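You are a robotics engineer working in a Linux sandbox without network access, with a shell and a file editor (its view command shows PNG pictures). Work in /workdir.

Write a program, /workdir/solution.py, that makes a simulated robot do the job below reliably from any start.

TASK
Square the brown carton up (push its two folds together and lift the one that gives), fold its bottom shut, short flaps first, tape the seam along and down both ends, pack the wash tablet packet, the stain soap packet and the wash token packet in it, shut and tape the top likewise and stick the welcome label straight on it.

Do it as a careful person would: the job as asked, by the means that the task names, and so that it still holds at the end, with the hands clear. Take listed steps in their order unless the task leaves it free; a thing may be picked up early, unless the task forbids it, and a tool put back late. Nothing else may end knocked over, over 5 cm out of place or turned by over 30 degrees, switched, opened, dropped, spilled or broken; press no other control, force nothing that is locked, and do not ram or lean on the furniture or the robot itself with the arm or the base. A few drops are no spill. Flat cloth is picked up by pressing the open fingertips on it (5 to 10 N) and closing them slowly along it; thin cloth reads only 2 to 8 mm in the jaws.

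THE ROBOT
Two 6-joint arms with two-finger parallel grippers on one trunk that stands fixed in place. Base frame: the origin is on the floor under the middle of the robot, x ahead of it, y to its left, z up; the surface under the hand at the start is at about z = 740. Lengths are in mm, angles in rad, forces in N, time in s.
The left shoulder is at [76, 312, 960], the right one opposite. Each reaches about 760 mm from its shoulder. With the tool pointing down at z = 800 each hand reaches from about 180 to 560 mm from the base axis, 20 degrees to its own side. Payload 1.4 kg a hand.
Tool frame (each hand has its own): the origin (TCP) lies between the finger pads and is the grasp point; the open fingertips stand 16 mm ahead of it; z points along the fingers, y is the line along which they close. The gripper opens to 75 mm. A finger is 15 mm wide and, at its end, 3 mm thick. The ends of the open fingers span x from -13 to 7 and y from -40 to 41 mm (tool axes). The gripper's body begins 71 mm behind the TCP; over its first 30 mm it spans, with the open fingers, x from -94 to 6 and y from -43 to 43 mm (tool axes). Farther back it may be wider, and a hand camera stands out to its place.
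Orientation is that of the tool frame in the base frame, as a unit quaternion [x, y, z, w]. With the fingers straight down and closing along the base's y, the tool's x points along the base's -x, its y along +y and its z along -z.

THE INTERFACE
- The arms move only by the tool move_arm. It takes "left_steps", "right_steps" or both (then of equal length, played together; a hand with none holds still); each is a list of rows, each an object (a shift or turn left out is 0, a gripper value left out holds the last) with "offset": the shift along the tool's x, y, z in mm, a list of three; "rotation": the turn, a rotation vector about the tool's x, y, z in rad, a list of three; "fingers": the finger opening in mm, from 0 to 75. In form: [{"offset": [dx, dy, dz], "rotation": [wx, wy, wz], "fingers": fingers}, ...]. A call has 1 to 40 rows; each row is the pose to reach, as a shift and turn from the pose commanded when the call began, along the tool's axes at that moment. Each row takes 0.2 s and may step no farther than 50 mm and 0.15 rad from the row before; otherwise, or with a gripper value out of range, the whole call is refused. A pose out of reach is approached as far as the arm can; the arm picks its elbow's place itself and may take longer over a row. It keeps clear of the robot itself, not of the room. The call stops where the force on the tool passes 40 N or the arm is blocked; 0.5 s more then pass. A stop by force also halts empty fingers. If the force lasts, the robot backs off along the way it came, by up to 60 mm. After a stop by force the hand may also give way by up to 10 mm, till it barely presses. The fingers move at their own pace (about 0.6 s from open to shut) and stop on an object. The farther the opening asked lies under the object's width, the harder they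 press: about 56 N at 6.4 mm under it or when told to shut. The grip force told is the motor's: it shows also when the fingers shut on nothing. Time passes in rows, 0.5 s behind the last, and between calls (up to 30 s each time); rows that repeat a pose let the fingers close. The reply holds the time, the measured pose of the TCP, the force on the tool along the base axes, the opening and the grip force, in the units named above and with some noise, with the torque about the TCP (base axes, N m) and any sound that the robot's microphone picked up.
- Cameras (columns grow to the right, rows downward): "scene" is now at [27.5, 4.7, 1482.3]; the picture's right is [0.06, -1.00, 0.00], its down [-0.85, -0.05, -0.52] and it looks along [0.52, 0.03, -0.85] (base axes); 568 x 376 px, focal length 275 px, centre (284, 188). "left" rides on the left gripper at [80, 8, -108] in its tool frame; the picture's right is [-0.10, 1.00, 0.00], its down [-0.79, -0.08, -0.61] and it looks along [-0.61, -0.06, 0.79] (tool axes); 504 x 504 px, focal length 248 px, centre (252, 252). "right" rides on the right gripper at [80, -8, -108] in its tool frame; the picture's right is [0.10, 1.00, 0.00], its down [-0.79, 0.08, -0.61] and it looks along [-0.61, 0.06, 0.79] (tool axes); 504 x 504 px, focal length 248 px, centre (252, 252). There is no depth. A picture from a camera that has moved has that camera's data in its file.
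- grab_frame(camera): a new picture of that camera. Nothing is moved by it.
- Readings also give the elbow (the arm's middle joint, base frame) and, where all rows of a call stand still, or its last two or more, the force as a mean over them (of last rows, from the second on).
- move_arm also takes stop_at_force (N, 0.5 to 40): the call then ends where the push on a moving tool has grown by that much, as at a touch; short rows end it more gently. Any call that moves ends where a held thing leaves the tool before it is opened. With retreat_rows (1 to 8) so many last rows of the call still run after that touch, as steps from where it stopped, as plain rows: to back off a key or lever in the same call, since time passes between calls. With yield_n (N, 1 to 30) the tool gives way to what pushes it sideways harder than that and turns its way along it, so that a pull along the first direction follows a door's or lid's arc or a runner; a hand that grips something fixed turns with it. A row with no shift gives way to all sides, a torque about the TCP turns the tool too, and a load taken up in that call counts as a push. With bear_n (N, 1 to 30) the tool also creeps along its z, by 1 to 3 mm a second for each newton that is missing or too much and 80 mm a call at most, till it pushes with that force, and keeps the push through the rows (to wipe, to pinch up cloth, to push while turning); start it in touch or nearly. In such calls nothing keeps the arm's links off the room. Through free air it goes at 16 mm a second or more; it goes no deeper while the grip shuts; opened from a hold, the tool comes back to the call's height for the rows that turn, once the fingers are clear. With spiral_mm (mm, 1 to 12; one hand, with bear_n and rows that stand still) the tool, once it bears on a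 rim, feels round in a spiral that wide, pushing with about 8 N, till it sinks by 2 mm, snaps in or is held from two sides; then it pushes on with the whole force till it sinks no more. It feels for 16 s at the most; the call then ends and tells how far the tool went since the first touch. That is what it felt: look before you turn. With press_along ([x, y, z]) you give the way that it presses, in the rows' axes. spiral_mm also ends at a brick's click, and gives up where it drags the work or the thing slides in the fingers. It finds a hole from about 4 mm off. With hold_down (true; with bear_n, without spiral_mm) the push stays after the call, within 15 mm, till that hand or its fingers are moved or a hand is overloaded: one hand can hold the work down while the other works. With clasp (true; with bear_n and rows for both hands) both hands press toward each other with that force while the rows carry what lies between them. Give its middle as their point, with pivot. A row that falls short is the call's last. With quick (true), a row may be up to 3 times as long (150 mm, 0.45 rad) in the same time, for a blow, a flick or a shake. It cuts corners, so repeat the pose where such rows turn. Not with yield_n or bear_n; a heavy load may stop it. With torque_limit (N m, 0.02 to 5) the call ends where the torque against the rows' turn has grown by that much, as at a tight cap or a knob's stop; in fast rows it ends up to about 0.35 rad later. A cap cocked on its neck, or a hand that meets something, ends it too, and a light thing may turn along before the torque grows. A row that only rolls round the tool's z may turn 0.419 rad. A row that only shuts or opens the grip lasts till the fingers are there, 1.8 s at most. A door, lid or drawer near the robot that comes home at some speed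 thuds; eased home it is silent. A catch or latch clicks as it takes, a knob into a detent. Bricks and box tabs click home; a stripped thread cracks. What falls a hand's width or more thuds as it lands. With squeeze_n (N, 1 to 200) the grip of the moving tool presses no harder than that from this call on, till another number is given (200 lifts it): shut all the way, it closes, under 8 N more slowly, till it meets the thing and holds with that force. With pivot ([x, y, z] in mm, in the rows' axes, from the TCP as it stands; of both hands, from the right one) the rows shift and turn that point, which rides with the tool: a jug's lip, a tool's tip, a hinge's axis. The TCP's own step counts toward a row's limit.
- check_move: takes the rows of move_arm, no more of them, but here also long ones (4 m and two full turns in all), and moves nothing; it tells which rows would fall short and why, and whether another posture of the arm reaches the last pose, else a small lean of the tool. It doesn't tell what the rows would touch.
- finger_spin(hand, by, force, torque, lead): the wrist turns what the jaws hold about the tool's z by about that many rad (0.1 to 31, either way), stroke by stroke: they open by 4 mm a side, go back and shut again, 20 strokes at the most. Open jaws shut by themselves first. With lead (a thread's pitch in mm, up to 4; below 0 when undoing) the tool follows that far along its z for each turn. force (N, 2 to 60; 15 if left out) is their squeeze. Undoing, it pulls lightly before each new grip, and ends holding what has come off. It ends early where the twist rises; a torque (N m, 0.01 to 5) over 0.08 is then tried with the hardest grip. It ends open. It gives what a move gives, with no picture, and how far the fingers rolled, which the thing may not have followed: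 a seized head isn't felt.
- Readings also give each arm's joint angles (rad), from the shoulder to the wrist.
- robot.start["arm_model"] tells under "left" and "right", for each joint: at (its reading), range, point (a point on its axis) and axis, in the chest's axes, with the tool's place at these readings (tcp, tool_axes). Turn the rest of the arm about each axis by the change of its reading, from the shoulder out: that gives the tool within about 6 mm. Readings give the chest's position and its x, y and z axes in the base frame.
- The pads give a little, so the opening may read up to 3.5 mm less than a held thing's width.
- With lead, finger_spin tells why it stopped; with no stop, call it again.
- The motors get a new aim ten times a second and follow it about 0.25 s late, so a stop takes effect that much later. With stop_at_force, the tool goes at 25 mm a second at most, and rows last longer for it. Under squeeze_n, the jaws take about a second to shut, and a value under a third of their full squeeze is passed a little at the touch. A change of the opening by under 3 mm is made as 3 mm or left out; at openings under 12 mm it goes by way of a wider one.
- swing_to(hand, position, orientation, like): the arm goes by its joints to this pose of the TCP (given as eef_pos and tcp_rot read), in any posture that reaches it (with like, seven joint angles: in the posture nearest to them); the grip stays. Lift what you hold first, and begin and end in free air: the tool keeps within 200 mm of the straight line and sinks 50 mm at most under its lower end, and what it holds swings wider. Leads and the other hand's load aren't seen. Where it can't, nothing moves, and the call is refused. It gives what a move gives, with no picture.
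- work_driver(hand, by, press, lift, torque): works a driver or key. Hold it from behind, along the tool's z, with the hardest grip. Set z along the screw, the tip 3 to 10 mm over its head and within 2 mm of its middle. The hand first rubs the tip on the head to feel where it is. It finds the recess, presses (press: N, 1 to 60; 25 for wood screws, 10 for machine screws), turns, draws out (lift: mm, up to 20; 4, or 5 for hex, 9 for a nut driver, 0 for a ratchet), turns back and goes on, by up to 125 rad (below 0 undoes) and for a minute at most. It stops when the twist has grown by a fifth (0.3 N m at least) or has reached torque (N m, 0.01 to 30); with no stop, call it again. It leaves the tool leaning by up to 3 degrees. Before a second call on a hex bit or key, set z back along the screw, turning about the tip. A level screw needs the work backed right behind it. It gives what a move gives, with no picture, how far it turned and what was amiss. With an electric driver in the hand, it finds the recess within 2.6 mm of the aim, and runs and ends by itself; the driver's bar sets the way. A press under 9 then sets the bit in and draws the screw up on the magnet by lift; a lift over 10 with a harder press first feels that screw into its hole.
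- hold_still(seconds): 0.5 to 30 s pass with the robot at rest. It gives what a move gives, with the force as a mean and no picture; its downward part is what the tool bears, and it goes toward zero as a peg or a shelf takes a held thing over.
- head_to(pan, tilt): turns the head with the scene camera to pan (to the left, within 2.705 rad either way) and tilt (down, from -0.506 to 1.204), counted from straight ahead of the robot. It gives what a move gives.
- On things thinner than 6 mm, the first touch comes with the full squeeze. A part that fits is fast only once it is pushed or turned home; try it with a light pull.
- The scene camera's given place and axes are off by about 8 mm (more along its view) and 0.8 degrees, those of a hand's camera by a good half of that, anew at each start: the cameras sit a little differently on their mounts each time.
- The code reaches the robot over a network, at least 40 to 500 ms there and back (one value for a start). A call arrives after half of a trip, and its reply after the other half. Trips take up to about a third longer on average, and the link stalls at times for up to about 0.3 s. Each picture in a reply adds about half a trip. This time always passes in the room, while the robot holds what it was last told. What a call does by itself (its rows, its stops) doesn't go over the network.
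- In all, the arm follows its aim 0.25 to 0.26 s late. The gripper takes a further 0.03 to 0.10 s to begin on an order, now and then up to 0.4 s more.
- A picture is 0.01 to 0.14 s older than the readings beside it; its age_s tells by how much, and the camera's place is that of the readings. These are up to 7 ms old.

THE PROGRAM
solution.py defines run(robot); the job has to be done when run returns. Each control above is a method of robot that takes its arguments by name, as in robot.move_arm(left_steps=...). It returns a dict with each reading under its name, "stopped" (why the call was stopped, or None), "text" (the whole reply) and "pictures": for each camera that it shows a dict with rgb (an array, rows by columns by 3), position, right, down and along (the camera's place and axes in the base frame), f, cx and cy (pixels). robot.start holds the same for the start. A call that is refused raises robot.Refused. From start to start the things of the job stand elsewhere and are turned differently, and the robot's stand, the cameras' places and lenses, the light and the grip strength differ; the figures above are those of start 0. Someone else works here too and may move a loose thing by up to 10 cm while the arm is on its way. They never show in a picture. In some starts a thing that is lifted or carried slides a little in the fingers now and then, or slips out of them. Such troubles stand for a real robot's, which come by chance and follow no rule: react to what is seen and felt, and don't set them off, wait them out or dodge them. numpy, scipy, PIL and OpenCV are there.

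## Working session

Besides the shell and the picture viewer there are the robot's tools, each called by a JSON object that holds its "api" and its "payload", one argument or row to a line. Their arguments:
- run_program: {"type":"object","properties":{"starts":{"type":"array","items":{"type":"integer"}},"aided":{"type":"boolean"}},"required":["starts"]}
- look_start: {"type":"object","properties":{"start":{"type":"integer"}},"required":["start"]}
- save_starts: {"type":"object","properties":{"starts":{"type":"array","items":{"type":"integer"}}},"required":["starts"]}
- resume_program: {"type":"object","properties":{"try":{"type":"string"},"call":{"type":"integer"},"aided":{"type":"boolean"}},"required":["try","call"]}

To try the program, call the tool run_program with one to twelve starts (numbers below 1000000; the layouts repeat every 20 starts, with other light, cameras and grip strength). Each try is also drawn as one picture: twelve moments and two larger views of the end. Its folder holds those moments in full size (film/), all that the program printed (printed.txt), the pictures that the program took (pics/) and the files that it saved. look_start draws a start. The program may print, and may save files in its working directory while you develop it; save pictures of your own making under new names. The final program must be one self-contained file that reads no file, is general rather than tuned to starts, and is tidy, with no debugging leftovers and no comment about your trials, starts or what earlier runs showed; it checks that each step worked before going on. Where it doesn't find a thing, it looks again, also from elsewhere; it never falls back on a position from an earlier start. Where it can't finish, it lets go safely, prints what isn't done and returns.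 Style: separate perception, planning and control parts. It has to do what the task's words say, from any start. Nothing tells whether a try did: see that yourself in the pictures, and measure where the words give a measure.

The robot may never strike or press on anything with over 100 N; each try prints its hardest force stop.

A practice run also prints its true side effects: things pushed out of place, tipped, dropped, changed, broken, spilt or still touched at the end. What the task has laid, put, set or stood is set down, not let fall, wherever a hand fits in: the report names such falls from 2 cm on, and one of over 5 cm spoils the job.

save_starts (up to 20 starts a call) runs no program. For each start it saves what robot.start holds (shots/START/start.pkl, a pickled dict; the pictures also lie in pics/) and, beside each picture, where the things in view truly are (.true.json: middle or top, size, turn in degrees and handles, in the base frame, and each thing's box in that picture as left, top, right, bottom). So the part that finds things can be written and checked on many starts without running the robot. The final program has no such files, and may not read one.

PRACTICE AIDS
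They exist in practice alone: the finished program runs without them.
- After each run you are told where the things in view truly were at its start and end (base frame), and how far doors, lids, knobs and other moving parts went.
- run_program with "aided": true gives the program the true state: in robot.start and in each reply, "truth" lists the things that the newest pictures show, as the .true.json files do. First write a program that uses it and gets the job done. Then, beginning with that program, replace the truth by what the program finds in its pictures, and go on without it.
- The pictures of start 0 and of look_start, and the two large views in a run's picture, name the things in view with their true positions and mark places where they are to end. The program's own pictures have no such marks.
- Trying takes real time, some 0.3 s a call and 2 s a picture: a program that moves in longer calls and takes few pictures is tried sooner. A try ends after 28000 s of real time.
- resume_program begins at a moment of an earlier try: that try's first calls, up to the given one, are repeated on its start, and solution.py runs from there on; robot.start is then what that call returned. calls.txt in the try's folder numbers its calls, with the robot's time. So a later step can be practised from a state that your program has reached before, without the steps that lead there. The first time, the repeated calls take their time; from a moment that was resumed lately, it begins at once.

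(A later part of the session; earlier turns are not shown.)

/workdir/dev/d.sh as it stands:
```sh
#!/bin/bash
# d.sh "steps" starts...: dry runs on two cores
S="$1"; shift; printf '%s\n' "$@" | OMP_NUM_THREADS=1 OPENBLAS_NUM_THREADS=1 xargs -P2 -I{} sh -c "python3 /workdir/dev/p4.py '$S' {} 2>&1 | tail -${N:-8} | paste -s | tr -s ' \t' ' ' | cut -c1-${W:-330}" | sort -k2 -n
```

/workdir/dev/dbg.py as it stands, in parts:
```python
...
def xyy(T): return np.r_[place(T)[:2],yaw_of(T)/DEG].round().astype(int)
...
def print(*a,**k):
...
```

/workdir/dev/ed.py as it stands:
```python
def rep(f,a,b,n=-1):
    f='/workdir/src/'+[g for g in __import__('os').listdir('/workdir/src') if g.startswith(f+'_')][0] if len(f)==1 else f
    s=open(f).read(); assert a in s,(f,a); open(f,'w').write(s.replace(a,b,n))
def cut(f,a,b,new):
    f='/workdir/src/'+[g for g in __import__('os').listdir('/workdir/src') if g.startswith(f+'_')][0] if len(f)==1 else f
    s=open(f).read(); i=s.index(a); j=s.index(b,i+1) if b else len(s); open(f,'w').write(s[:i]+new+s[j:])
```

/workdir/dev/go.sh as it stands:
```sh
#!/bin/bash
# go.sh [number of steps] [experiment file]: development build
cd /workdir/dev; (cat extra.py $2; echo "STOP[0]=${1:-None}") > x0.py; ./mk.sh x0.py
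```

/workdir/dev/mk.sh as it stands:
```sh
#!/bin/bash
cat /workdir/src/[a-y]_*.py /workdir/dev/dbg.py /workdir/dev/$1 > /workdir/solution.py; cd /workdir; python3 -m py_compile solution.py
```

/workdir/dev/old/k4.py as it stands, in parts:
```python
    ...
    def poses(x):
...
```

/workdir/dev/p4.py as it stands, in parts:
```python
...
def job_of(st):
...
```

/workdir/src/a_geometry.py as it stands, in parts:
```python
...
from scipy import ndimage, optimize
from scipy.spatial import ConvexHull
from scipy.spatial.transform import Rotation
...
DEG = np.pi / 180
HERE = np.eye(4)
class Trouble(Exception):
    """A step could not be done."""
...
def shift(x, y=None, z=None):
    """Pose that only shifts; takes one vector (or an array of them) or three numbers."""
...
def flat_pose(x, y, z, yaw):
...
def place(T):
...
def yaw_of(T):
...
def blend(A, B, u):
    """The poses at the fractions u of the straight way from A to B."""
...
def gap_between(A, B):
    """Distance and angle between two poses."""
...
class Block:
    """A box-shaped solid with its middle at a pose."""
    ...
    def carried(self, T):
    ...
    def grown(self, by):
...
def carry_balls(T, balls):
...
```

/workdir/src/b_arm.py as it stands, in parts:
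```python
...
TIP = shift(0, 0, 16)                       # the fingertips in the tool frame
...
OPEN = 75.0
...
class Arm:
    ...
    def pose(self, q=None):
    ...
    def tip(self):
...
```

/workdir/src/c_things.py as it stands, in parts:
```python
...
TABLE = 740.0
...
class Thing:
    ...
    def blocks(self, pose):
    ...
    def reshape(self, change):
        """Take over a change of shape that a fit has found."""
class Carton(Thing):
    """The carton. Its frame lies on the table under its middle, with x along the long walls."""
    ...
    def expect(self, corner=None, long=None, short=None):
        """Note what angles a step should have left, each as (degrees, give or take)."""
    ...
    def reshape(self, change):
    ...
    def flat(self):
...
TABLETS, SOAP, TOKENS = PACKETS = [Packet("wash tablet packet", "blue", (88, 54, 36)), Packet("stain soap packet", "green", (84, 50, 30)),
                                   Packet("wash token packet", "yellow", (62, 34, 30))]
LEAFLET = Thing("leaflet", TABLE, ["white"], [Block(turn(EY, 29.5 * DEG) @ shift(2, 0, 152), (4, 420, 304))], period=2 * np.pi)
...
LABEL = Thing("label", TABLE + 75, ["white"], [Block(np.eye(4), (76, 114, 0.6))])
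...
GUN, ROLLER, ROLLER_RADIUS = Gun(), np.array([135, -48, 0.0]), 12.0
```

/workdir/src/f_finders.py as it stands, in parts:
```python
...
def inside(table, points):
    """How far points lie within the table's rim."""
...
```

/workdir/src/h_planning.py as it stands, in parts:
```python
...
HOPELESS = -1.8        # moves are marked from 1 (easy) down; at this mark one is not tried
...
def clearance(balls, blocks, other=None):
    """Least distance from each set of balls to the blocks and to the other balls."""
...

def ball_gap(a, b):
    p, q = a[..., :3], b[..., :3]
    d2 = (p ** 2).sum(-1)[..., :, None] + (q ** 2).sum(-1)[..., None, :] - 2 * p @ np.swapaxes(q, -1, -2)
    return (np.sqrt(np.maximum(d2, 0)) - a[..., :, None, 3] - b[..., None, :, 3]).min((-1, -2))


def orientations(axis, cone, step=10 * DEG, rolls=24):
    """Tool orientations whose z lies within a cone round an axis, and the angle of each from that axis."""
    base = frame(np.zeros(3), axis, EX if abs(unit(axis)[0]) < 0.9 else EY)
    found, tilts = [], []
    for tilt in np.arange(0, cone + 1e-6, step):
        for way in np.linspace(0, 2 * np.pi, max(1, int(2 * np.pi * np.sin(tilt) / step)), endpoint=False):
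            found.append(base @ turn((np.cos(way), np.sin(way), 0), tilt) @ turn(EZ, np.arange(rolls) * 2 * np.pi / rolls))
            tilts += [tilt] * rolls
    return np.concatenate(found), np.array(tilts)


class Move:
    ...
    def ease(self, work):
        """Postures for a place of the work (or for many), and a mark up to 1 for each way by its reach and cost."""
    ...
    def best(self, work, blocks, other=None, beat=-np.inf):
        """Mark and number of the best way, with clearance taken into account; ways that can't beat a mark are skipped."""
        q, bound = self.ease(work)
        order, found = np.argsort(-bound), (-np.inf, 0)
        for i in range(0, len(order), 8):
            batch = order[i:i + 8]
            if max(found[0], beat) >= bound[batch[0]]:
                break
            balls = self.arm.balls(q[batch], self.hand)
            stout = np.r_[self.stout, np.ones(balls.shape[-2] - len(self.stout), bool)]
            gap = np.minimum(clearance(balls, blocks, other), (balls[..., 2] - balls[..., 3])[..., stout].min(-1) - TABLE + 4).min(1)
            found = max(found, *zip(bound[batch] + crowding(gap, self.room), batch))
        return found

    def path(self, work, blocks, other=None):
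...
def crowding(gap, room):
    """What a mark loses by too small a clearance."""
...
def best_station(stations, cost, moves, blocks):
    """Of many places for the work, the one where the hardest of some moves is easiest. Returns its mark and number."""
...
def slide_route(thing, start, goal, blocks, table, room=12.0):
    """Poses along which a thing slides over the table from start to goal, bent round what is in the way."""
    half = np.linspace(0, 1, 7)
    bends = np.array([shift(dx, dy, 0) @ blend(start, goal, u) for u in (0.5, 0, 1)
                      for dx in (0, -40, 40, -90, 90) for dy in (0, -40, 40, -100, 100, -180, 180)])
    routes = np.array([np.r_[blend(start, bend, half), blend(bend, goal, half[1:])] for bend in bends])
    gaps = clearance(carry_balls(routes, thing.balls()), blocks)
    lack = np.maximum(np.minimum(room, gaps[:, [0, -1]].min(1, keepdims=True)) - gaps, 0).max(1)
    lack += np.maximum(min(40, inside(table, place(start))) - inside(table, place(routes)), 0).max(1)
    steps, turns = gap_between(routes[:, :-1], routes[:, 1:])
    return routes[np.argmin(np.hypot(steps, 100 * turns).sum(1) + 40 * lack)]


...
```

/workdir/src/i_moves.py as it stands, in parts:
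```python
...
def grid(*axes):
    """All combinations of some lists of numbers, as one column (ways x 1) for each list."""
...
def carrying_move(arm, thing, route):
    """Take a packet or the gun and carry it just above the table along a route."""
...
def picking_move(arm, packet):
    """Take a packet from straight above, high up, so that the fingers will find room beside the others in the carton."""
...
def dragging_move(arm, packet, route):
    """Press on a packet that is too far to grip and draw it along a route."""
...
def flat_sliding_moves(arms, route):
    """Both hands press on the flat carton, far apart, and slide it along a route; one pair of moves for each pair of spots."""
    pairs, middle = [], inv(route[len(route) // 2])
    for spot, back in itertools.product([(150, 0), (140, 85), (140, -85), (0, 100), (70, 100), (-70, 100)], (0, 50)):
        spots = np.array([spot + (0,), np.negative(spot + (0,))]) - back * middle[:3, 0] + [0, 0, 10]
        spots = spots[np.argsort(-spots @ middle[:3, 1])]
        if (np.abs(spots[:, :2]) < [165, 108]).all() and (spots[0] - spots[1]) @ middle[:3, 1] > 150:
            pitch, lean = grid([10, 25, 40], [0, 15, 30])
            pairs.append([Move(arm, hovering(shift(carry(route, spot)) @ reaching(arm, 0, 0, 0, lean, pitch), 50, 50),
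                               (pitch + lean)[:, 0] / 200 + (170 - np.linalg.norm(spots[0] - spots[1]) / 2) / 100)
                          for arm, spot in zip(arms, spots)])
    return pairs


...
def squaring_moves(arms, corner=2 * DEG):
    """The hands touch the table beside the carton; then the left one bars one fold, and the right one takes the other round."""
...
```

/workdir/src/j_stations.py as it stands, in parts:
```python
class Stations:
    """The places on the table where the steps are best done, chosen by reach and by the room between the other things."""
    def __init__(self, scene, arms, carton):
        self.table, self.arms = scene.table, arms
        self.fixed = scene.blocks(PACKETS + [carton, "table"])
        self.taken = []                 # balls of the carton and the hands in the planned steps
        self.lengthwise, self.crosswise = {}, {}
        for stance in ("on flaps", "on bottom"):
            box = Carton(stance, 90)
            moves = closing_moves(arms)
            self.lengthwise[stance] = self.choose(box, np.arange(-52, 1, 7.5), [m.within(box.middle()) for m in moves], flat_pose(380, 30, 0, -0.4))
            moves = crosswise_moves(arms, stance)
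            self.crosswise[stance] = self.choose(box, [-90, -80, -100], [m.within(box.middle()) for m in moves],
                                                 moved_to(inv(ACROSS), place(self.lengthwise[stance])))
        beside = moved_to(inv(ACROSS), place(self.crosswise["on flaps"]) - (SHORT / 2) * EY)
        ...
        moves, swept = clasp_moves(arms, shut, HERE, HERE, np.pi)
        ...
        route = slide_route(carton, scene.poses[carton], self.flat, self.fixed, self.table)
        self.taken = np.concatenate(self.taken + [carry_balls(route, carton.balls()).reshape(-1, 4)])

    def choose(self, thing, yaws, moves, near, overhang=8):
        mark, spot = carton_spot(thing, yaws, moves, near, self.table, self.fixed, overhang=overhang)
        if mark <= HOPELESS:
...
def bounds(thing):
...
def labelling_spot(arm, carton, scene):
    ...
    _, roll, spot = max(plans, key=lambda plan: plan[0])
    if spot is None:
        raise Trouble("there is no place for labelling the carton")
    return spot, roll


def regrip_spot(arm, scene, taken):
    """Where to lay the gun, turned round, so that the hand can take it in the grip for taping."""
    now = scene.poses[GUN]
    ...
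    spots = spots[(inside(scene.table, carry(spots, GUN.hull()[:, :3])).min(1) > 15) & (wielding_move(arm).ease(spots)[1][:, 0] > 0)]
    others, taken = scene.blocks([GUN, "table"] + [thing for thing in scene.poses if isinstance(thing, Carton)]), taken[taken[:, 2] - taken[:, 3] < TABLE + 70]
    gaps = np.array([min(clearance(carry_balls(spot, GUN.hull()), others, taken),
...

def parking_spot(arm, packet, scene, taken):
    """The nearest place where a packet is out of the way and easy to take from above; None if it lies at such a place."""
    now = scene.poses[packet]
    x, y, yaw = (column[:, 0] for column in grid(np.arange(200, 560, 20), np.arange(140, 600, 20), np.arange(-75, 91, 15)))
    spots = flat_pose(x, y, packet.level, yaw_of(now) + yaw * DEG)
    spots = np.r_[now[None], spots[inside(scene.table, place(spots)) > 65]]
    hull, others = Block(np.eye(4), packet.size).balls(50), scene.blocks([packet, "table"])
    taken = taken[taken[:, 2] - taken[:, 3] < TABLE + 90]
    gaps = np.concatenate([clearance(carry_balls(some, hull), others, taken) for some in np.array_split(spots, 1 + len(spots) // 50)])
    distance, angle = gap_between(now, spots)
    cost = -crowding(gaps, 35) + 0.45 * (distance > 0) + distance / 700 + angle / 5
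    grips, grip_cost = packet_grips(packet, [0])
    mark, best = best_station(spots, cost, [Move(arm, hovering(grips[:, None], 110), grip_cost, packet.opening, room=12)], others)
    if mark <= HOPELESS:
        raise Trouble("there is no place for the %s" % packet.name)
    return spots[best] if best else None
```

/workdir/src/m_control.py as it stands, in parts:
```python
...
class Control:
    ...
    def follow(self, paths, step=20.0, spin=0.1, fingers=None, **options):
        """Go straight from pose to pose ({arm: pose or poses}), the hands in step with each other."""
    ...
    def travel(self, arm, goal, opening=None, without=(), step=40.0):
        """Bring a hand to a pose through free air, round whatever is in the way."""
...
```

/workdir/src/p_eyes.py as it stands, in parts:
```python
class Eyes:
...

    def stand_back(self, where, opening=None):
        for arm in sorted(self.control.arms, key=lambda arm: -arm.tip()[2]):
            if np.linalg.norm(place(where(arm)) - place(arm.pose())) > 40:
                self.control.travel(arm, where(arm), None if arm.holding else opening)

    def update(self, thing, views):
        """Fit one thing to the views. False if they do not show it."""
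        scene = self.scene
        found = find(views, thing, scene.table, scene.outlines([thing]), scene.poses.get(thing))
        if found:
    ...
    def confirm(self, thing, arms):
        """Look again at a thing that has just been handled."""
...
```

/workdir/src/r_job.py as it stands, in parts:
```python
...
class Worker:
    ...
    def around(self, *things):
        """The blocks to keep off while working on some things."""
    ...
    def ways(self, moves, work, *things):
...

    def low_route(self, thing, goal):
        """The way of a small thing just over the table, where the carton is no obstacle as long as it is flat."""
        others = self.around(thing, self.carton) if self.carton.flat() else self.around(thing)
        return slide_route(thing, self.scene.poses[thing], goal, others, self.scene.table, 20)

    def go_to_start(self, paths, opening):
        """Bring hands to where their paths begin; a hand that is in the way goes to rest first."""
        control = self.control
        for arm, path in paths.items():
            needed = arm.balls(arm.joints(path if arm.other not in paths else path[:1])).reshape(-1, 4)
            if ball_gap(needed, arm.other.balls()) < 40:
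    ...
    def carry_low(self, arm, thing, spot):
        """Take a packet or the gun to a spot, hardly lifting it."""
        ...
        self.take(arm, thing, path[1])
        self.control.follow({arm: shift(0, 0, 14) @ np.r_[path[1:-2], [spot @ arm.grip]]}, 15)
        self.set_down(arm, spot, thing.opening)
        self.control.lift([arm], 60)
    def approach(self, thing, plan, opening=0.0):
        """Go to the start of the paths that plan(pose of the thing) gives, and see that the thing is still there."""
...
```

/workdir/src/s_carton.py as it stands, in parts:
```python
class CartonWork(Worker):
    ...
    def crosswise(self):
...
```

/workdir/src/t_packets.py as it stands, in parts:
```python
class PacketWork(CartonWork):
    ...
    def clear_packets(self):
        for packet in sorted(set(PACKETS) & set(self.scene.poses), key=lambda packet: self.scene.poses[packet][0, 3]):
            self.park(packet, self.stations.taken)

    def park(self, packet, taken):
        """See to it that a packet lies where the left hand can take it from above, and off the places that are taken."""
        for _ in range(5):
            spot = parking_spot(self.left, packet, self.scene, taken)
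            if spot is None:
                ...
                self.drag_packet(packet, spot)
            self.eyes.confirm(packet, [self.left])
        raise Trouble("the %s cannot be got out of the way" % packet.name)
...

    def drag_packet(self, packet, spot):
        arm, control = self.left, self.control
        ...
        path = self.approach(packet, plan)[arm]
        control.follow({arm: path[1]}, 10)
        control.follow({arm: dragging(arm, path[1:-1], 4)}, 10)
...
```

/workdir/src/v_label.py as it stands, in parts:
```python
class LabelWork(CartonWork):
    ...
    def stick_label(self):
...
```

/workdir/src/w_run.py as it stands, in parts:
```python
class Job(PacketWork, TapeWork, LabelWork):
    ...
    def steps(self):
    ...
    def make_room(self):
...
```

View /tmp/a.png

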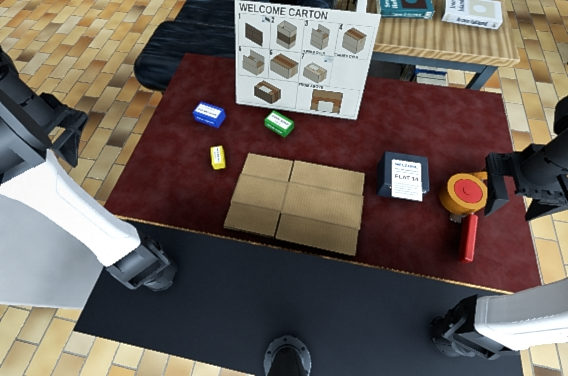

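```bash
cd /workdir/dev; python3 - <<'E'
from ed import *
rep('h','''            balls = self.arm.balls(q[batch], self.hand)
            stout = np.r_[self.stout, np.ones(balls.shape[-2] - len(self.stout), bool)]
            gap = np.minimum(clearance(balls, blocks, other), (balls[..., 2] - balls[..., 3])[..., stout].min(-1) - TABLE + 4).min(1)
            found = max(found, *zip(bound[batch] + crowding(gap, self.room), batch))
        return found
''','''            found = max(found, *zip(bound[batch] + self.crowded(q[batch], blocks, other), batch))
        return found

    def crowded(self, q, blocks, other=None):
        """What some ways, given by their postures, lose for want of room."""
        balls = self.arm.balls(q, self.hand)
        stout = np.r_[self.stout, np.ones(balls.shape[-2] - len(self.stout), bool)]
        gap = np.minimum(clearance(balls, blocks, other), (balls[..., 2] - balls[..., 3])[..., stout].min(-1) - TABLE + 4).min(1)
        return crowding(gap, self.room)

    def also_at(self, work, blocks):
        """Charge each way with how hard it is at another place of the work."""
        q, marks = self.ease(work)
        self.cost = (1 - marks - self.crowded(q, blocks)) / 2
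        self.cost[self.cost > 1] = np.inf
        return self
''')
cut('j','def parking_spot(',None,'''def parking_spot(arm, packet, scene, taken):
    """The nearest place where a packet is out of the way and easy to take from above; None if it cannot be carried to any."""
    now = scene.poses[packet]
    x, y, yaw = (column[:, 0] for column in grid(np.arange(200, 560, 20), np.arange(140, 600, 20), np.arange(-75, 91, 15)))
    spots = flat_pose(x, y, packet.level, yaw_of(now) + yaw * DEG)
    spots = np.r_[now[None], spots[inside(scene.table, place(spots)) > 65]]
    hull, others = Block(np.eye(4), packet.size).balls(50), scene.blocks([packet, "table"])
    taken = taken[taken[:, 2] - taken[:, 3] < TABLE + 90]
    taken = taken[np.unique(taken // 12, axis=0, return_index=True)[1]]
    gaps = np.concatenate([clearance(carry_balls(some, hull), others, taken) for some in np.array_split(spots, 1 + len(spots) // 50)])
    distance, angle = gap_between(now, spots)
    cost = -crowding(gaps, 35) + 0.45 * (distance > 0) + distance / 700 + angle / 5
    mark, best = best_station(spots, cost, [picking_move(arm, packet), carrying_move(arm, packet, HERE[None]).also_at(now, others)], others)
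    return spots[best] if mark > HOPELESS else None


def dragging_route(arm, packet, scene):
    """The straight way along which a packet that cannot be gripped is best drawn to where it can."""
    now, others = scene.poses[packet], scene.blocks([packet, "table"])
    dx, dy = (column[:, 0] for column in grid(np.arange(-150, 61, 15), np.arange(-150, 151, 15)))
    spots = (shift(dx, dy, 0) @ now)[np.hypot(dx, dy) > 30]
    spots = spots[inside(scene.table, place(spots)) > 50]
    routes = np.array([blend(now, spot, np.linspace(0, 1, 7)) for spot in spots])
    gaps = clearance(carry_balls(routes[:, 2:], Block(np.eye(4), packet.size).balls(30)), others).min(1)
    mark, best = best_station(spots, gap_between(now, spots)[0] / 300 - crowding(gaps, 12), [carrying_move(arm, packet, HERE[None])], others)
    if mark <= HOPELESS:
        raise Trouble("the %s cannot be got at" % packet.name)
    return routes[best]


''')
cut('r','    def low_route(','    def go_to_start','''    def low_route(self, thing, goal):
        """The way of a small thing to a goal: just over the table or, if packets are in the way, just over them."""
        scene, start = self.scene, self.scene.poses[thing]
        others = self.around(thing, self.carton) if self.carton.flat() else self.around(thing)
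        way = shift(0, 0, 14) @ slide_route(thing, start, goal, others, scene.table, 20)
        if clearance(carry_balls(way[1:-1], thing.balls()), others).min() < 5:
            way = shift(0, 0, 48) @ slide_route(thing, start, goal, self.around(thing, *PACKETS, *[self.carton] * self.carton.flat()), scene.table, 20)
        return np.r_[start[None], way, goal[None]]

''')
rep('r','''        self.control.follow({arm: shift(0, 0, 14) @ np.r_[path[1:-2], [spot @ arm.grip]]}, 15)
''','''        self.control.follow({arm: np.r_[path[2:-2], [shift(0, 0, 14) @ spot @ arm.grip]]}, 15)
''')
cut('t','            if spot is None:','            self.eyes.confirm(packet','''            if spot is None:
                self.drag_packet(packet)
            elif gap_between(spot, self.scene.poses[packet])[0] > 0:
                self.carry_low(self.left, packet, spot)
            else:
                return
''')
cut('t','    def drag_packet','        control.follow({arm: path[1]}, 10)','''    def drag_packet(self, packet):
        arm, control = self.left, self.control
        path = self.approach(packet, lambda pose: self.ways([dragging_move(arm, packet, dragging_route(arm, packet, self.scene))], HERE, packet))[arm]
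''')
E
time N=12 W=600 ./d.sh 20 12 3 0 1 2 4 5 6 7 8 9
```

```text
 == 1 make room 19s [500 420 126] [250 331 -26] [500 220 70] FAIL square the carton up the left hand has no posture for the step path<ways<plan<approach<slide_flat<square_up<<module> calls 20
 == 4 make room 22s [260 420 -72] [359 350 21] [500 240 -7] FAIL square the carton up the left hand has no posture for the step path<ways<plan<approach<slide_flat<square_up<<module> calls 20
 == 6 make room 31s [520 300 -94] [ 280 480 -131] [480 420 -36] FAIL square the carton up the right hand has no posture for the step path<ways<plan<approach<slide_flat<square_up<<module> calls 28
 == 8 [480 440 152] [339 360 92] [360 480 145] gun [ 502 -384 -4] [ 495 -475 -124] calls 392
real	8m15.826s
user	5m54.932s
sys	3m37.805s
```

```bash
cd /workdir/dev; export OMP_NUM_THREADS=1 OPENBLAS_NUM_THREADS=1; cat > t9.py <<'E'
exec(open('p4.py').read().split("if __name__")[0])
import resource,cProfile,pstats
J=job_of(12); J.eyes.stand_back(rest_pose,OPEN)
mem=lambda: resource.getrusage(0).ru_maxrss//1000
t=time.time(); J.stations=Stations(J.scene,J.arms,J.carton); print(time.time()-t,mem(),len(J.stations.taken))
pr=cProfile.Profile(); pr.enable(); t=time.time(); s=parking_spot(J.left,TABLETS,J.scene,J.stations.taken); pr.disable(); print(time.time()-t,mem())
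pstats.Stats(pr).sort_stats('tottime').print_stats(6)
E
timeout 300 python3 t9.py 2>&1 | grep -v '^$' | cut -c1-140; free -m; sed -n 26,146p ../src/a_geometry.py
```

```text
9.7092866897583 214 49650
1.7926437854766846 214
         61338 function calls in 1.793 seconds
   Ordered by: internal time
   List reduced from 217 to 6 due to restriction <6>
   ncalls  tottime  percall  cumtime  percall filename:lineno(function)
       77    1.480    0.019    1.549    0.020 <string>:953(ball_gap)
     9163    0.147    0.000    0.147    0.000 {method 'reduce' of 'numpy.ufunc' objects}
        6    0.031    0.005    0.050    0.008 <string>:210(joints)
      851    0.025    0.000    0.085    0.000 <string>:128(distance)
     2173    0.017    0.000    0.021    0.000 <string>:91(carry)
       80    0.014    0.000    1.690    0.021 <string>:940(clearance)
               total        used        free      shared  buff/cache   available
Mem:            3984         359        3552          13         293        3624
Swap:              0           0           0

class Trouble(Exception):
    """A step could not be done."""


def unit(v):
    v = np.asarray(v, float)
    return v / np.linalg.norm(v, axis=-1, keepdims=True)


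def wrap(angle, period=2 * np.pi):
    return (angle + period / 2) % period - period / 2


def shift(x, y=None, z=None):
    """Pose that only shifts; takes one vector (or an array of them) or three numbers."""
    p = np.asarray(x, float) if y is None else np.stack(np.broadcast_arrays(x, y, z), -1)
    T = np.tile(np.eye(4), p.shape[:-1] + (1, 1))
    T[..., :3, 3] = p
    return T


def turn(axis, angle):
    """Pose that only turns, about an axis through the origin; the angle may be an array."""
    v = np.asarray(axis, float) * np.asarray(angle, float)[..., None]
    T = np.tile(np.eye(4), v.shape[:-1] + (1, 1))
    T[..., :3, :3] = Rotation.from_rotvec(v.reshape(-1, 3)).as_matrix().reshape(v.shape + (3,))
    return T


def frame(origin, z, x):
    """Pose with its z along z and its x as near to x as it can be."""
    z = unit(z)
    x = unit(x - z * np.sum(x * z, -1, keepdims=True))
    origin, x, z = np.broadcast_arrays(np.asarray(origin, float), x, z)
    T = shift(origin)
    T[..., :3, :3] = np.stack([x, np.cross(z, x), z], -1)
    return T


def flat_pose(x, y, z, yaw):
    return shift(x, y, z) @ turn(EZ, yaw)


def twist(x):
    """Pose from a shift and a rotation vector."""
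    return shift(x[:3]) @ turn(x[3:6], 1.0)


def inv(T):
    return np.linalg.inv(T)


def place(T):
    return T[..., :3, 3]


def yaw_of(T):
    return np.arctan2(T[..., 1, 0], T[..., 0, 0])


def moved_to(T, p):
    return shift(np.asarray(p, float) - place(T)) @ T


def carry(T, points):
    """Points given in the frame T, in the frame that T is given in."""
    points = np.asarray(points, float)
    if points.ndim == 1:
        return T[..., :3, :3] @ points + place(T)
    return points @ np.swapaxes(T[..., :3, :3], -1, -2) + T[..., None, :3, 3]


def rotvec(T):
    R = T[..., :3, :3]
    return Rotation.from_matrix(R.reshape(-1, 3, 3)).as_rotvec().reshape(R.shape[:-1])


def blend(A, B, u):
    """The poses at the fractions u of the straight way from A to B."""
    u = np.asarray(u, float)
    T = A @ turn(rotvec(inv(A) @ B), u)
    return moved_to(T, place(A) + u[..., None] * (place(B) - place(A)))


def gap_between(A, B):
    """Distance and angle between two poses."""
    return np.linalg.norm(place(A) - place(B), axis=-1), np.linalg.norm(rotvec(inv(A) @ B), axis=-1)


class Block:
    """A box-shaped solid with its middle at a pose."""

    def __init__(self, pose, size, name=""):
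        self.pose, self.half, self.name = pose, np.asarray(size, float) / 2, name

    def carried(self, T):
        return Block(T @ self.pose, 2 * self.half, self.name)

    def grown(self, by):
        return Block(self.pose, 2 * (self.half + by), self.name)

    def distance(self, points):
        d = np.abs((points - place(self.pose)) @ self.pose[:3, :3]) - self.half
        return np.linalg.norm(np.maximum(d, 0), axis=-1) + np.minimum(d.max(-1), 0)

    def corners(self):
        return carry(self.pose, np.array(list(itertools.product((-1, 1), repeat=3))) * self.half)

    def balls(self, spacing=25):
        """Rows of x, y, z, radius that sample the surface."""
        lines = [np.linspace(-h, h, int(2 * h / spacing) + 2) for h in self.half]
        p = np.stack(np.meshgrid(*lines), -1).reshape(-1, 3)
        p = p[(np.abs(p) > self.half - 1e-6).any(1)]
        return np.c_[carry(self.pose, p), np.zeros(len(p))]


def carry_balls(T, balls):
    p = carry(T, balls[:, :3])
    return np.concatenate([p, np.broadcast_to(balls[:, 3:], p.shape[:-1] + (1,))], -1)
```

```bash
cd /workdir/dev; python3 - <<'E'
from ed import *
cut('h','def ball_gap(','def orientations(','''def ball_gap(a, b, enough=90.0):
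    """Least distance from each set of balls in a to the balls b, as far as it is less than enough."""
    gaps = np.full(a.shape[:-1], enough + a[..., 3].max())
    for radius in np.unique(b[:, 3]):
        centres = KDTree(b[b[:, 3] == radius, :3], balanced_tree=False)
        gaps = np.minimum(gaps, centres.query(a[..., :3], distance_upper_bound=gaps.max() + radius)[0] - radius)
    return (gaps - a[..., 3]).min(-1)


''')
rep('a','from scipy.spatial import ConvexHull','from scipy.spatial import ConvexHull, KDTree')
rep('j','''    taken = taken[taken[:, 2] - taken[:, 3] < TABLE + 90]
    taken = taken[np.unique(taken // 12, axis=0, return_index=True)[1]]
    gaps = np.concatenate([clearance(carry_balls(some, hull), others, taken) for some in np.array_split(spots, 1 + len(spots) // 50)])
''','''    gaps = clearance(carry_balls(spots, hull), others, taken)
''')
cut('j','    others, taken = scene.blocks([GUN','    distance, angle','''    others = scene.blocks([GUN, "table"] + [thing for thing in scene.poses if isinstance(thing, Carton)])
    midway = blend(now, spots[:, None], [0.25, 0.5, 0.75])
    gaps = np.minimum(clearance(carry_balls(spots, GUN.hull()), others, taken), 10 + clearance(carry_balls(midway, GUN.hull()), others).min(1))
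''')
rep('j','''        self.taken = np.concatenate(self.taken + [carry_balls(route, carton.balls()).reshape(-1, 4)])
''','''        taken = np.concatenate(self.taken + [carry_balls(route, carton.balls()).reshape(-1, 4)])
        taken = taken[taken[:, 2] - taken[:, 3] < TABLE + 90]
        self.taken = taken[np.unique(taken // 8, axis=0, return_index=True)[1]]
''')
E
export OMP_NUM_THREADS=1 OPENBLAS_NUM_THREADS=1; cat > t9.py <<'E'
exec(open('p4.py').read().split("if __name__")[0])
import resource,cProfile,pstats
J=job_of(12); J.eyes.stand_back(rest_pose,OPEN)
mem=lambda: resource.getrusage(0).ru_maxrss//1000
pr=cProfile.Profile(); pr.enable()
for n,s in J.steps()[1:]:
    t=time.time(); s(); print(n,'%.1f'%(time.time()-t),mem(),end='; ')
pr.disable();pstats.Stats(pr).sort_stats('tottime').print_stats(6)
E
timeout 400 python3 t9.py 2>&1 | grep -v '^$' | cut -c1-600
```

```text
make room 12.4 215; square the carton up 1.3 215; stand the carton up 0.2 215; fold the bottom shut 1.5 216; tape the bottom 2.6 216; turn the carton over 0.4 216; pack the wash tablet packet 1.3 216; pack the stain soap packet 0.5 216; pack the wash token packet 0.4 216; fold the top shut 1.5 216; tape the top 2.2 216; put the tape gun back 0.2 216; Traceback (most recent call last):
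  File "/workdir/dev/t9.py", line 7, in <module>
    t=time.time(); s(); print(n,'%.1f'%(time.time()-t),mem(),end='; ')
                   ~^^
  File "<string>", line 2475, in stick_label
  File "<string>", line 2777, in g
  File "<string>", line 2537, in smooth_label
  File "<string>", line 2526, in find_label
  File "<string>", line 1879, in locate
  File "<string>", line 1846, in stand_back
  File "<string>", line 1657, in travel
  File "<string>", line 1103, in route
Trouble: the right arm finds no free way
```

```bash
cd /workdir/dev; python3 - <<'E'
from ed import *
cut('p','    def stand_back(','    def update(','''    def stand_back(self, where, opening=None):
        """Take both hands to their places; the higher one goes first, unless the other is in its way."""
        first, second = sorted(self.control.arms, key=lambda arm: -arm.tip()[2])
        for arm, excuses in ((first, [Trouble]), (second, []), (first, [])):
            if np.linalg.norm(place(where(arm)) - place(arm.pose())) > 40:
                with contextlib.suppress(*excuses):
                    self.control.travel(arm, where(arm), None if arm.holding else opening)

''')
E
export OMP_NUM_THREADS=1 OPENBLAS_NUM_THREADS=1; cat > t9.py <<'E'
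exec(open('p4.py').read().split("if __name__")[0])
J=job_of(12); J.eyes.stand_back(rest_pose,OPEN); c=J.carton; c.stance='on bottom'; c.expect((90,1),(90,1),(90,1)); J.scene.poses[c]=flat_pose(383,-11,740,-43*DEG)
for p in PACKETS: del J.scene.poses[p]
_r=route
def route(arm,start,goal,hand,blocks,other,room):
    t=time.time()
    try: return _r(arm,start,goal,hand,blocks,other,room)
    finally:
        B=arm.balls(np.array([start,goal]),hand); print(arm.name,start,goal,clearance(B,blocks),ball_gap(B,other),'%.1fs'%(time.time()-t))
J.stick_label(); print(J.roll,xyy(J.scene.poses[c]),xyy(J.label_place))
E
timeout 400 python3 t9.py 2>&1 | grep -v '^$' | cut -c1-200
```

```text
left [-0.4 -0.1  1.5  1.   1.6 -0.1] [0.2 1.  1.1 1.  0.7 0.3] [165.8  27.9] [90. 90.] 0.0s
right [-0.3 -0.2  1.5  1.   1.6 -0.1] [ 0.4 -0.1  2.7 -0.2  1.3  1.3] [165.8  18.9] [90. 90.] 0.0s
right [0.2 0.3 2.3 0.2 1.  0.6] [ 0.3  0.5  2.7 -1.2  1.8 -1.5] [21.7 29.5] [90. 90.] 0.3s
left [0.1 0.5 2.1 0.1 0.8 0.9] [-0.4 -0.1  1.5  1.   1.6 -0.1] [ 30.2 165.8] [90. 90.] 0.0s
right [ 0.3 -0.   2.5 -0.5  1.7 -1.5] [ 1.2  0.7  1.3  0.9  2.6 -0.3] [75.6 30.3] [90. 90.] 0.1s
left [-0.3 -0.1  1.5  1.   1.6 -0.1] [0.5 0.7 1.1 1.1 1.4 0.8] [165.8  45. ] [90.  68.2] 0.0s
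right [1.3 0.8 1.3 1.1 2.6 0.1] [-0.5 -0.2  1.9  1.3  0.7 -1.1] [41.4 94.1] [13.6 90. ] 6.7s
left [0.6 0.5 1.4 1.  1.5 0.8] [-0.5 -0.2  1.9  1.3  0.7 -1.1] [45.  94.1] [19.1 90. ] 0.0s
right [1.3 0.8 1.3 1.1 2.6 0.1] [-0.5 -0.2  1.9  1.3  0.7 -1.1] [41.4 94.1] [67.7 90. ] 0.0s
left [-0.5 -0.2  1.9  1.3  0.7 -1.1] [ 0.7  0.6  1.3  1.1  1.5 -1.6] [94.1 44.4] [90. 90.] 0.0s
left [ 0.9  0.3  1.7  0.9  1.5 -1.5] [-0.5 -0.2  1.9  1.3  0.7 -1.1] [44.4 94.1] [90. 90.] 0.0s
-90 [374   0 -15] [  0  33 -90]
```

```bash
cd /workdir/dev; time N=12 W=600 ./d.sh 20 3 0 1 2 4 5 6 7 9
```

```text
 == 0 [540 380 -92] [320 380 -80] [487 267 -64] gun [ 428 -510 -5] [ 420 -500 40] calls 397
 == 1 [500 420 126] [250 331 -26] [500 220 70] FAIL square the carton up the left hand has no posture for the step path<ways<plan<approach<slide_flat<square_up<<module> calls 20
 == 2 [480 440 73] [ 351 425 -156] [280 300 -65] gun [ 474 -407 -2] [ 495 -425 58] calls 393
 == 3 make room 19s [540 300 78] [ 540 160 -116] [ 480 400 -158] gun [ 397 -412 -12] [ 395 -425 48] calls 417
 == 4 make room 16s [260 420 -72] [359 350 21] [500 240 -7] FAIL square the carton up the left hand has no posture for the step path<ways<plan<approach<slide_flat<square_up<<module> calls 20
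 == 5 make room 16s [480 420 -83] [300 420 101] [480 320 8] gun [ 354 -438 -2] [ 320 -475 28] calls 401
 == 6 make room 20s [520 300 -94] [ 280 480 -131] [480 420 -36] FAIL square the carton up the right hand has no posture for the step path<ways<plan<approach<slide_flat<square_up<<module> calls 28
 == 7 make room 16s [540 380 -78] [300 340 -95] [500 260 26] gun [ 456 -511 3] [ 445 -500 48] calls 400
 == 9 [460 440 51] [520 240 -74] [320 340 173] gun [ 454 -474 -15] [ 470 -475 45] calls 400
real	2m9.250s
user	4m2.235s
sys	0m11.279s
```

```bash
cd /workdir/dev; export OMP_NUM_THREADS=1 OPENBLAS_NUM_THREADS=1; cat > t9.py <<'E'
exec(open('p4.py').read().split("if __name__")[0])
st=int(sys.argv[1]); J=job_of(st); J.eyes.stand_back(rest_pose,OPEN); J.make_room(); c=J.carton; P=J.scene.poses[c]; S=J.stations
print(st,xyy(P),'->',xyy(S.flat),'tip',xyy(S.tipping),'leaf',xyy(J.scene.poses[LEAFLET]),'label',xyy(J.scene.poses[LABEL]),'sq',J.mark(squaring_moves(J.arms),P,c),J.mark(squaring_moves(J.arms),S.flat,c))
route=slide_route(c,P,S.flat,J.around(c),J.scene.table); print([xyy(T).tolist() for T in route[::3]])
route = route[:max(3, np.searchsorted(np.maximum.accumulate(gap_between(P, route)[1]), 50 * DEG))]
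for pair in flat_sliding_moves(J.arms,route): print('  ',[(place(m.paths[0,1]@TIP)[:2].round().tolist(),round(m.ease(HERE)[1].max(),1),round(m.best(HERE,J.around(c))[0],1)) for m in pair])
E
for s in 1 6; do python3 t9.py $s | sed 's/np.float64//g' & done; wait
```

```text
1 [305 -18 -76] -> [326 -60 -90] tip [326  15 -90] leaf [567  47  -4] label [ 464 -340  -85] sq -14.5 0.39102868920373013
[[305, -18, -76], [310, -28, -80], [316, -39, -83], [321, -49, -86], [326, -60, -90]]
   [([269.0, 128.0], (0.8), (-5.6)), ([341.0, -163.0], (0.8), (0.8))]
   [([219.0, 122.0], (0.8), (-5.6)), ([292.0, -169.0], (0.8), (-5.0))]
   [([189.0, 98.0], (0.9), (-5.5)), ([421.0, -133.0], (0.9), (0.9))]
   [([354.0, 139.0], (0.9), (0.9)), ([257.0, -174.0], (0.9), (-5.5))]
   [([385.0, 74.0], (0.5), (0.5)), ([225.0, -110.0], (0.5), (-5.9))]
6 [316  -2 -63] -> [326 105 -90] tip [350  90 -80] leaf [625  96  -3] label [ 402 -262 -114] sq -15.27282210256557 0.40172921571377634
[[316, -2, -63], [316, -2, -63], [316, -2, -63], [321, 52, -76], [326, 105, -90]]
   [([248.0, 132.0], (0.8), (-5.6)), ([384.0, -135.0], (0.8), (0.8))]
   [([177.0, 84.0], (0.9), (-5.5)), ([455.0, -88.0], (0.9), (0.9))]
   [([328.0, 162.0], (0.9), (0.9)), ([304.0, -165.0], (0.9), (-5.5))]
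   [([373.0, 106.0], (0.5), (0.5)), ([259.0, -110.0], (0.5), (-5.9))]
```

```bash
cd /workdir/dev; python3 - <<'E'
from ed import *
rep('i','(70, 100), (-70, 100)], (0, 50)):','(70, 100), (-70, 100)], (0, 50, -50)):')
rep('i','''            pitch, lean = grid([10, 25, 40], [0, 15, 30])
''','''            pitch, lean = grid([-5, 10, 25, 40], [0, 15, 30])
''')
rep('i','(pitch + lean)[:, 0] / 200 + (170','(np.abs(pitch - 5) + lean)[:, 0] / 200 + (170')
rep('h','.sum(1) + 40 * lack)]','.sum(1) + 40 * lack + np.linspace(0, 1, len(routes)))]')
E
time N=12 W=600 ./d.sh 20 1 4 6 8; ./go.sh
```

```text
 == 1 [500 420 126] [250 331 -26] [500 220 70] gun [ 436 -517 -7] [ 445 -525 38] FAIL pack the wash token packet the left hand has no posture for the step path<ways<<lambda><approach<lower_in<pack<<module> calls 234
 == 4 [260 420 -72] [359 350 21] [500 240 -7] gun [ 348 -518 2] [ 345 -525 32] calls 393
 == 6 make room 20s [520 300 -94] [ 280 480 -131] [480 420 -36] gun [ 416 -441 0] [ 420 -475 45] calls 409
 == 8 [480 440 152] [339 360 92] [360 480 145] gun [ 502 -384 -4] [ 495 -475 -124] calls 392
real	1m0.237s
user	1m52.452s
sys	0m4.093s
```

```bash
cd /workdir/dev; python3 - <<'E'
from ed import *
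rep('j','def parking_spot(arm, packet, scene, taken):','def parking_spot(arm, packet, scene, stations):')
rep('j','gaps = clearance(carry_balls(spots, hull), others, taken)','gaps = clearance(carry_balls(spots, hull), others, stations.taken)')
rep('j','''    mark, best = best_station(spots, cost, [picking_move(arm, packet), carrying_move(arm, packet, HERE[None]).also_at(now, others)], others)
''','''    moves = [picking_move(arm, packet), carrying_move(arm, packet, HERE[None]).also_at(now, others)]
    mark, best = best_station(spots, cost, moves, others + [bounds(Carton("on bottom", 90)).grown(15).carried(stations.crosswise["on bottom"])])
''')
rep('t','self.park(packet, self.stations.taken)','self.park(packet)')
rep('t','def park(self, packet, taken):','def park(self, packet):')
rep('t','self.scene, taken)','self.scene, self.stations)')
rep('t','off the places that are taken','off the stations')
E
time N=12 W=600 ./d.sh 20 1 3; ./go.sh
```

```text
 == 1 [500 420 126] [250 331 -26] [520 240 100] gun [ 436 -517 -7] [ 445 -525 38] calls 402
 == 3 FAIL make room the left hand has no posture for the step path<ways<plan<approach<carry_low<park<clear_packets<make_room<<module> calls 20
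real	0m27.143s
user	0m44.366s
sys	0m2.287s
```

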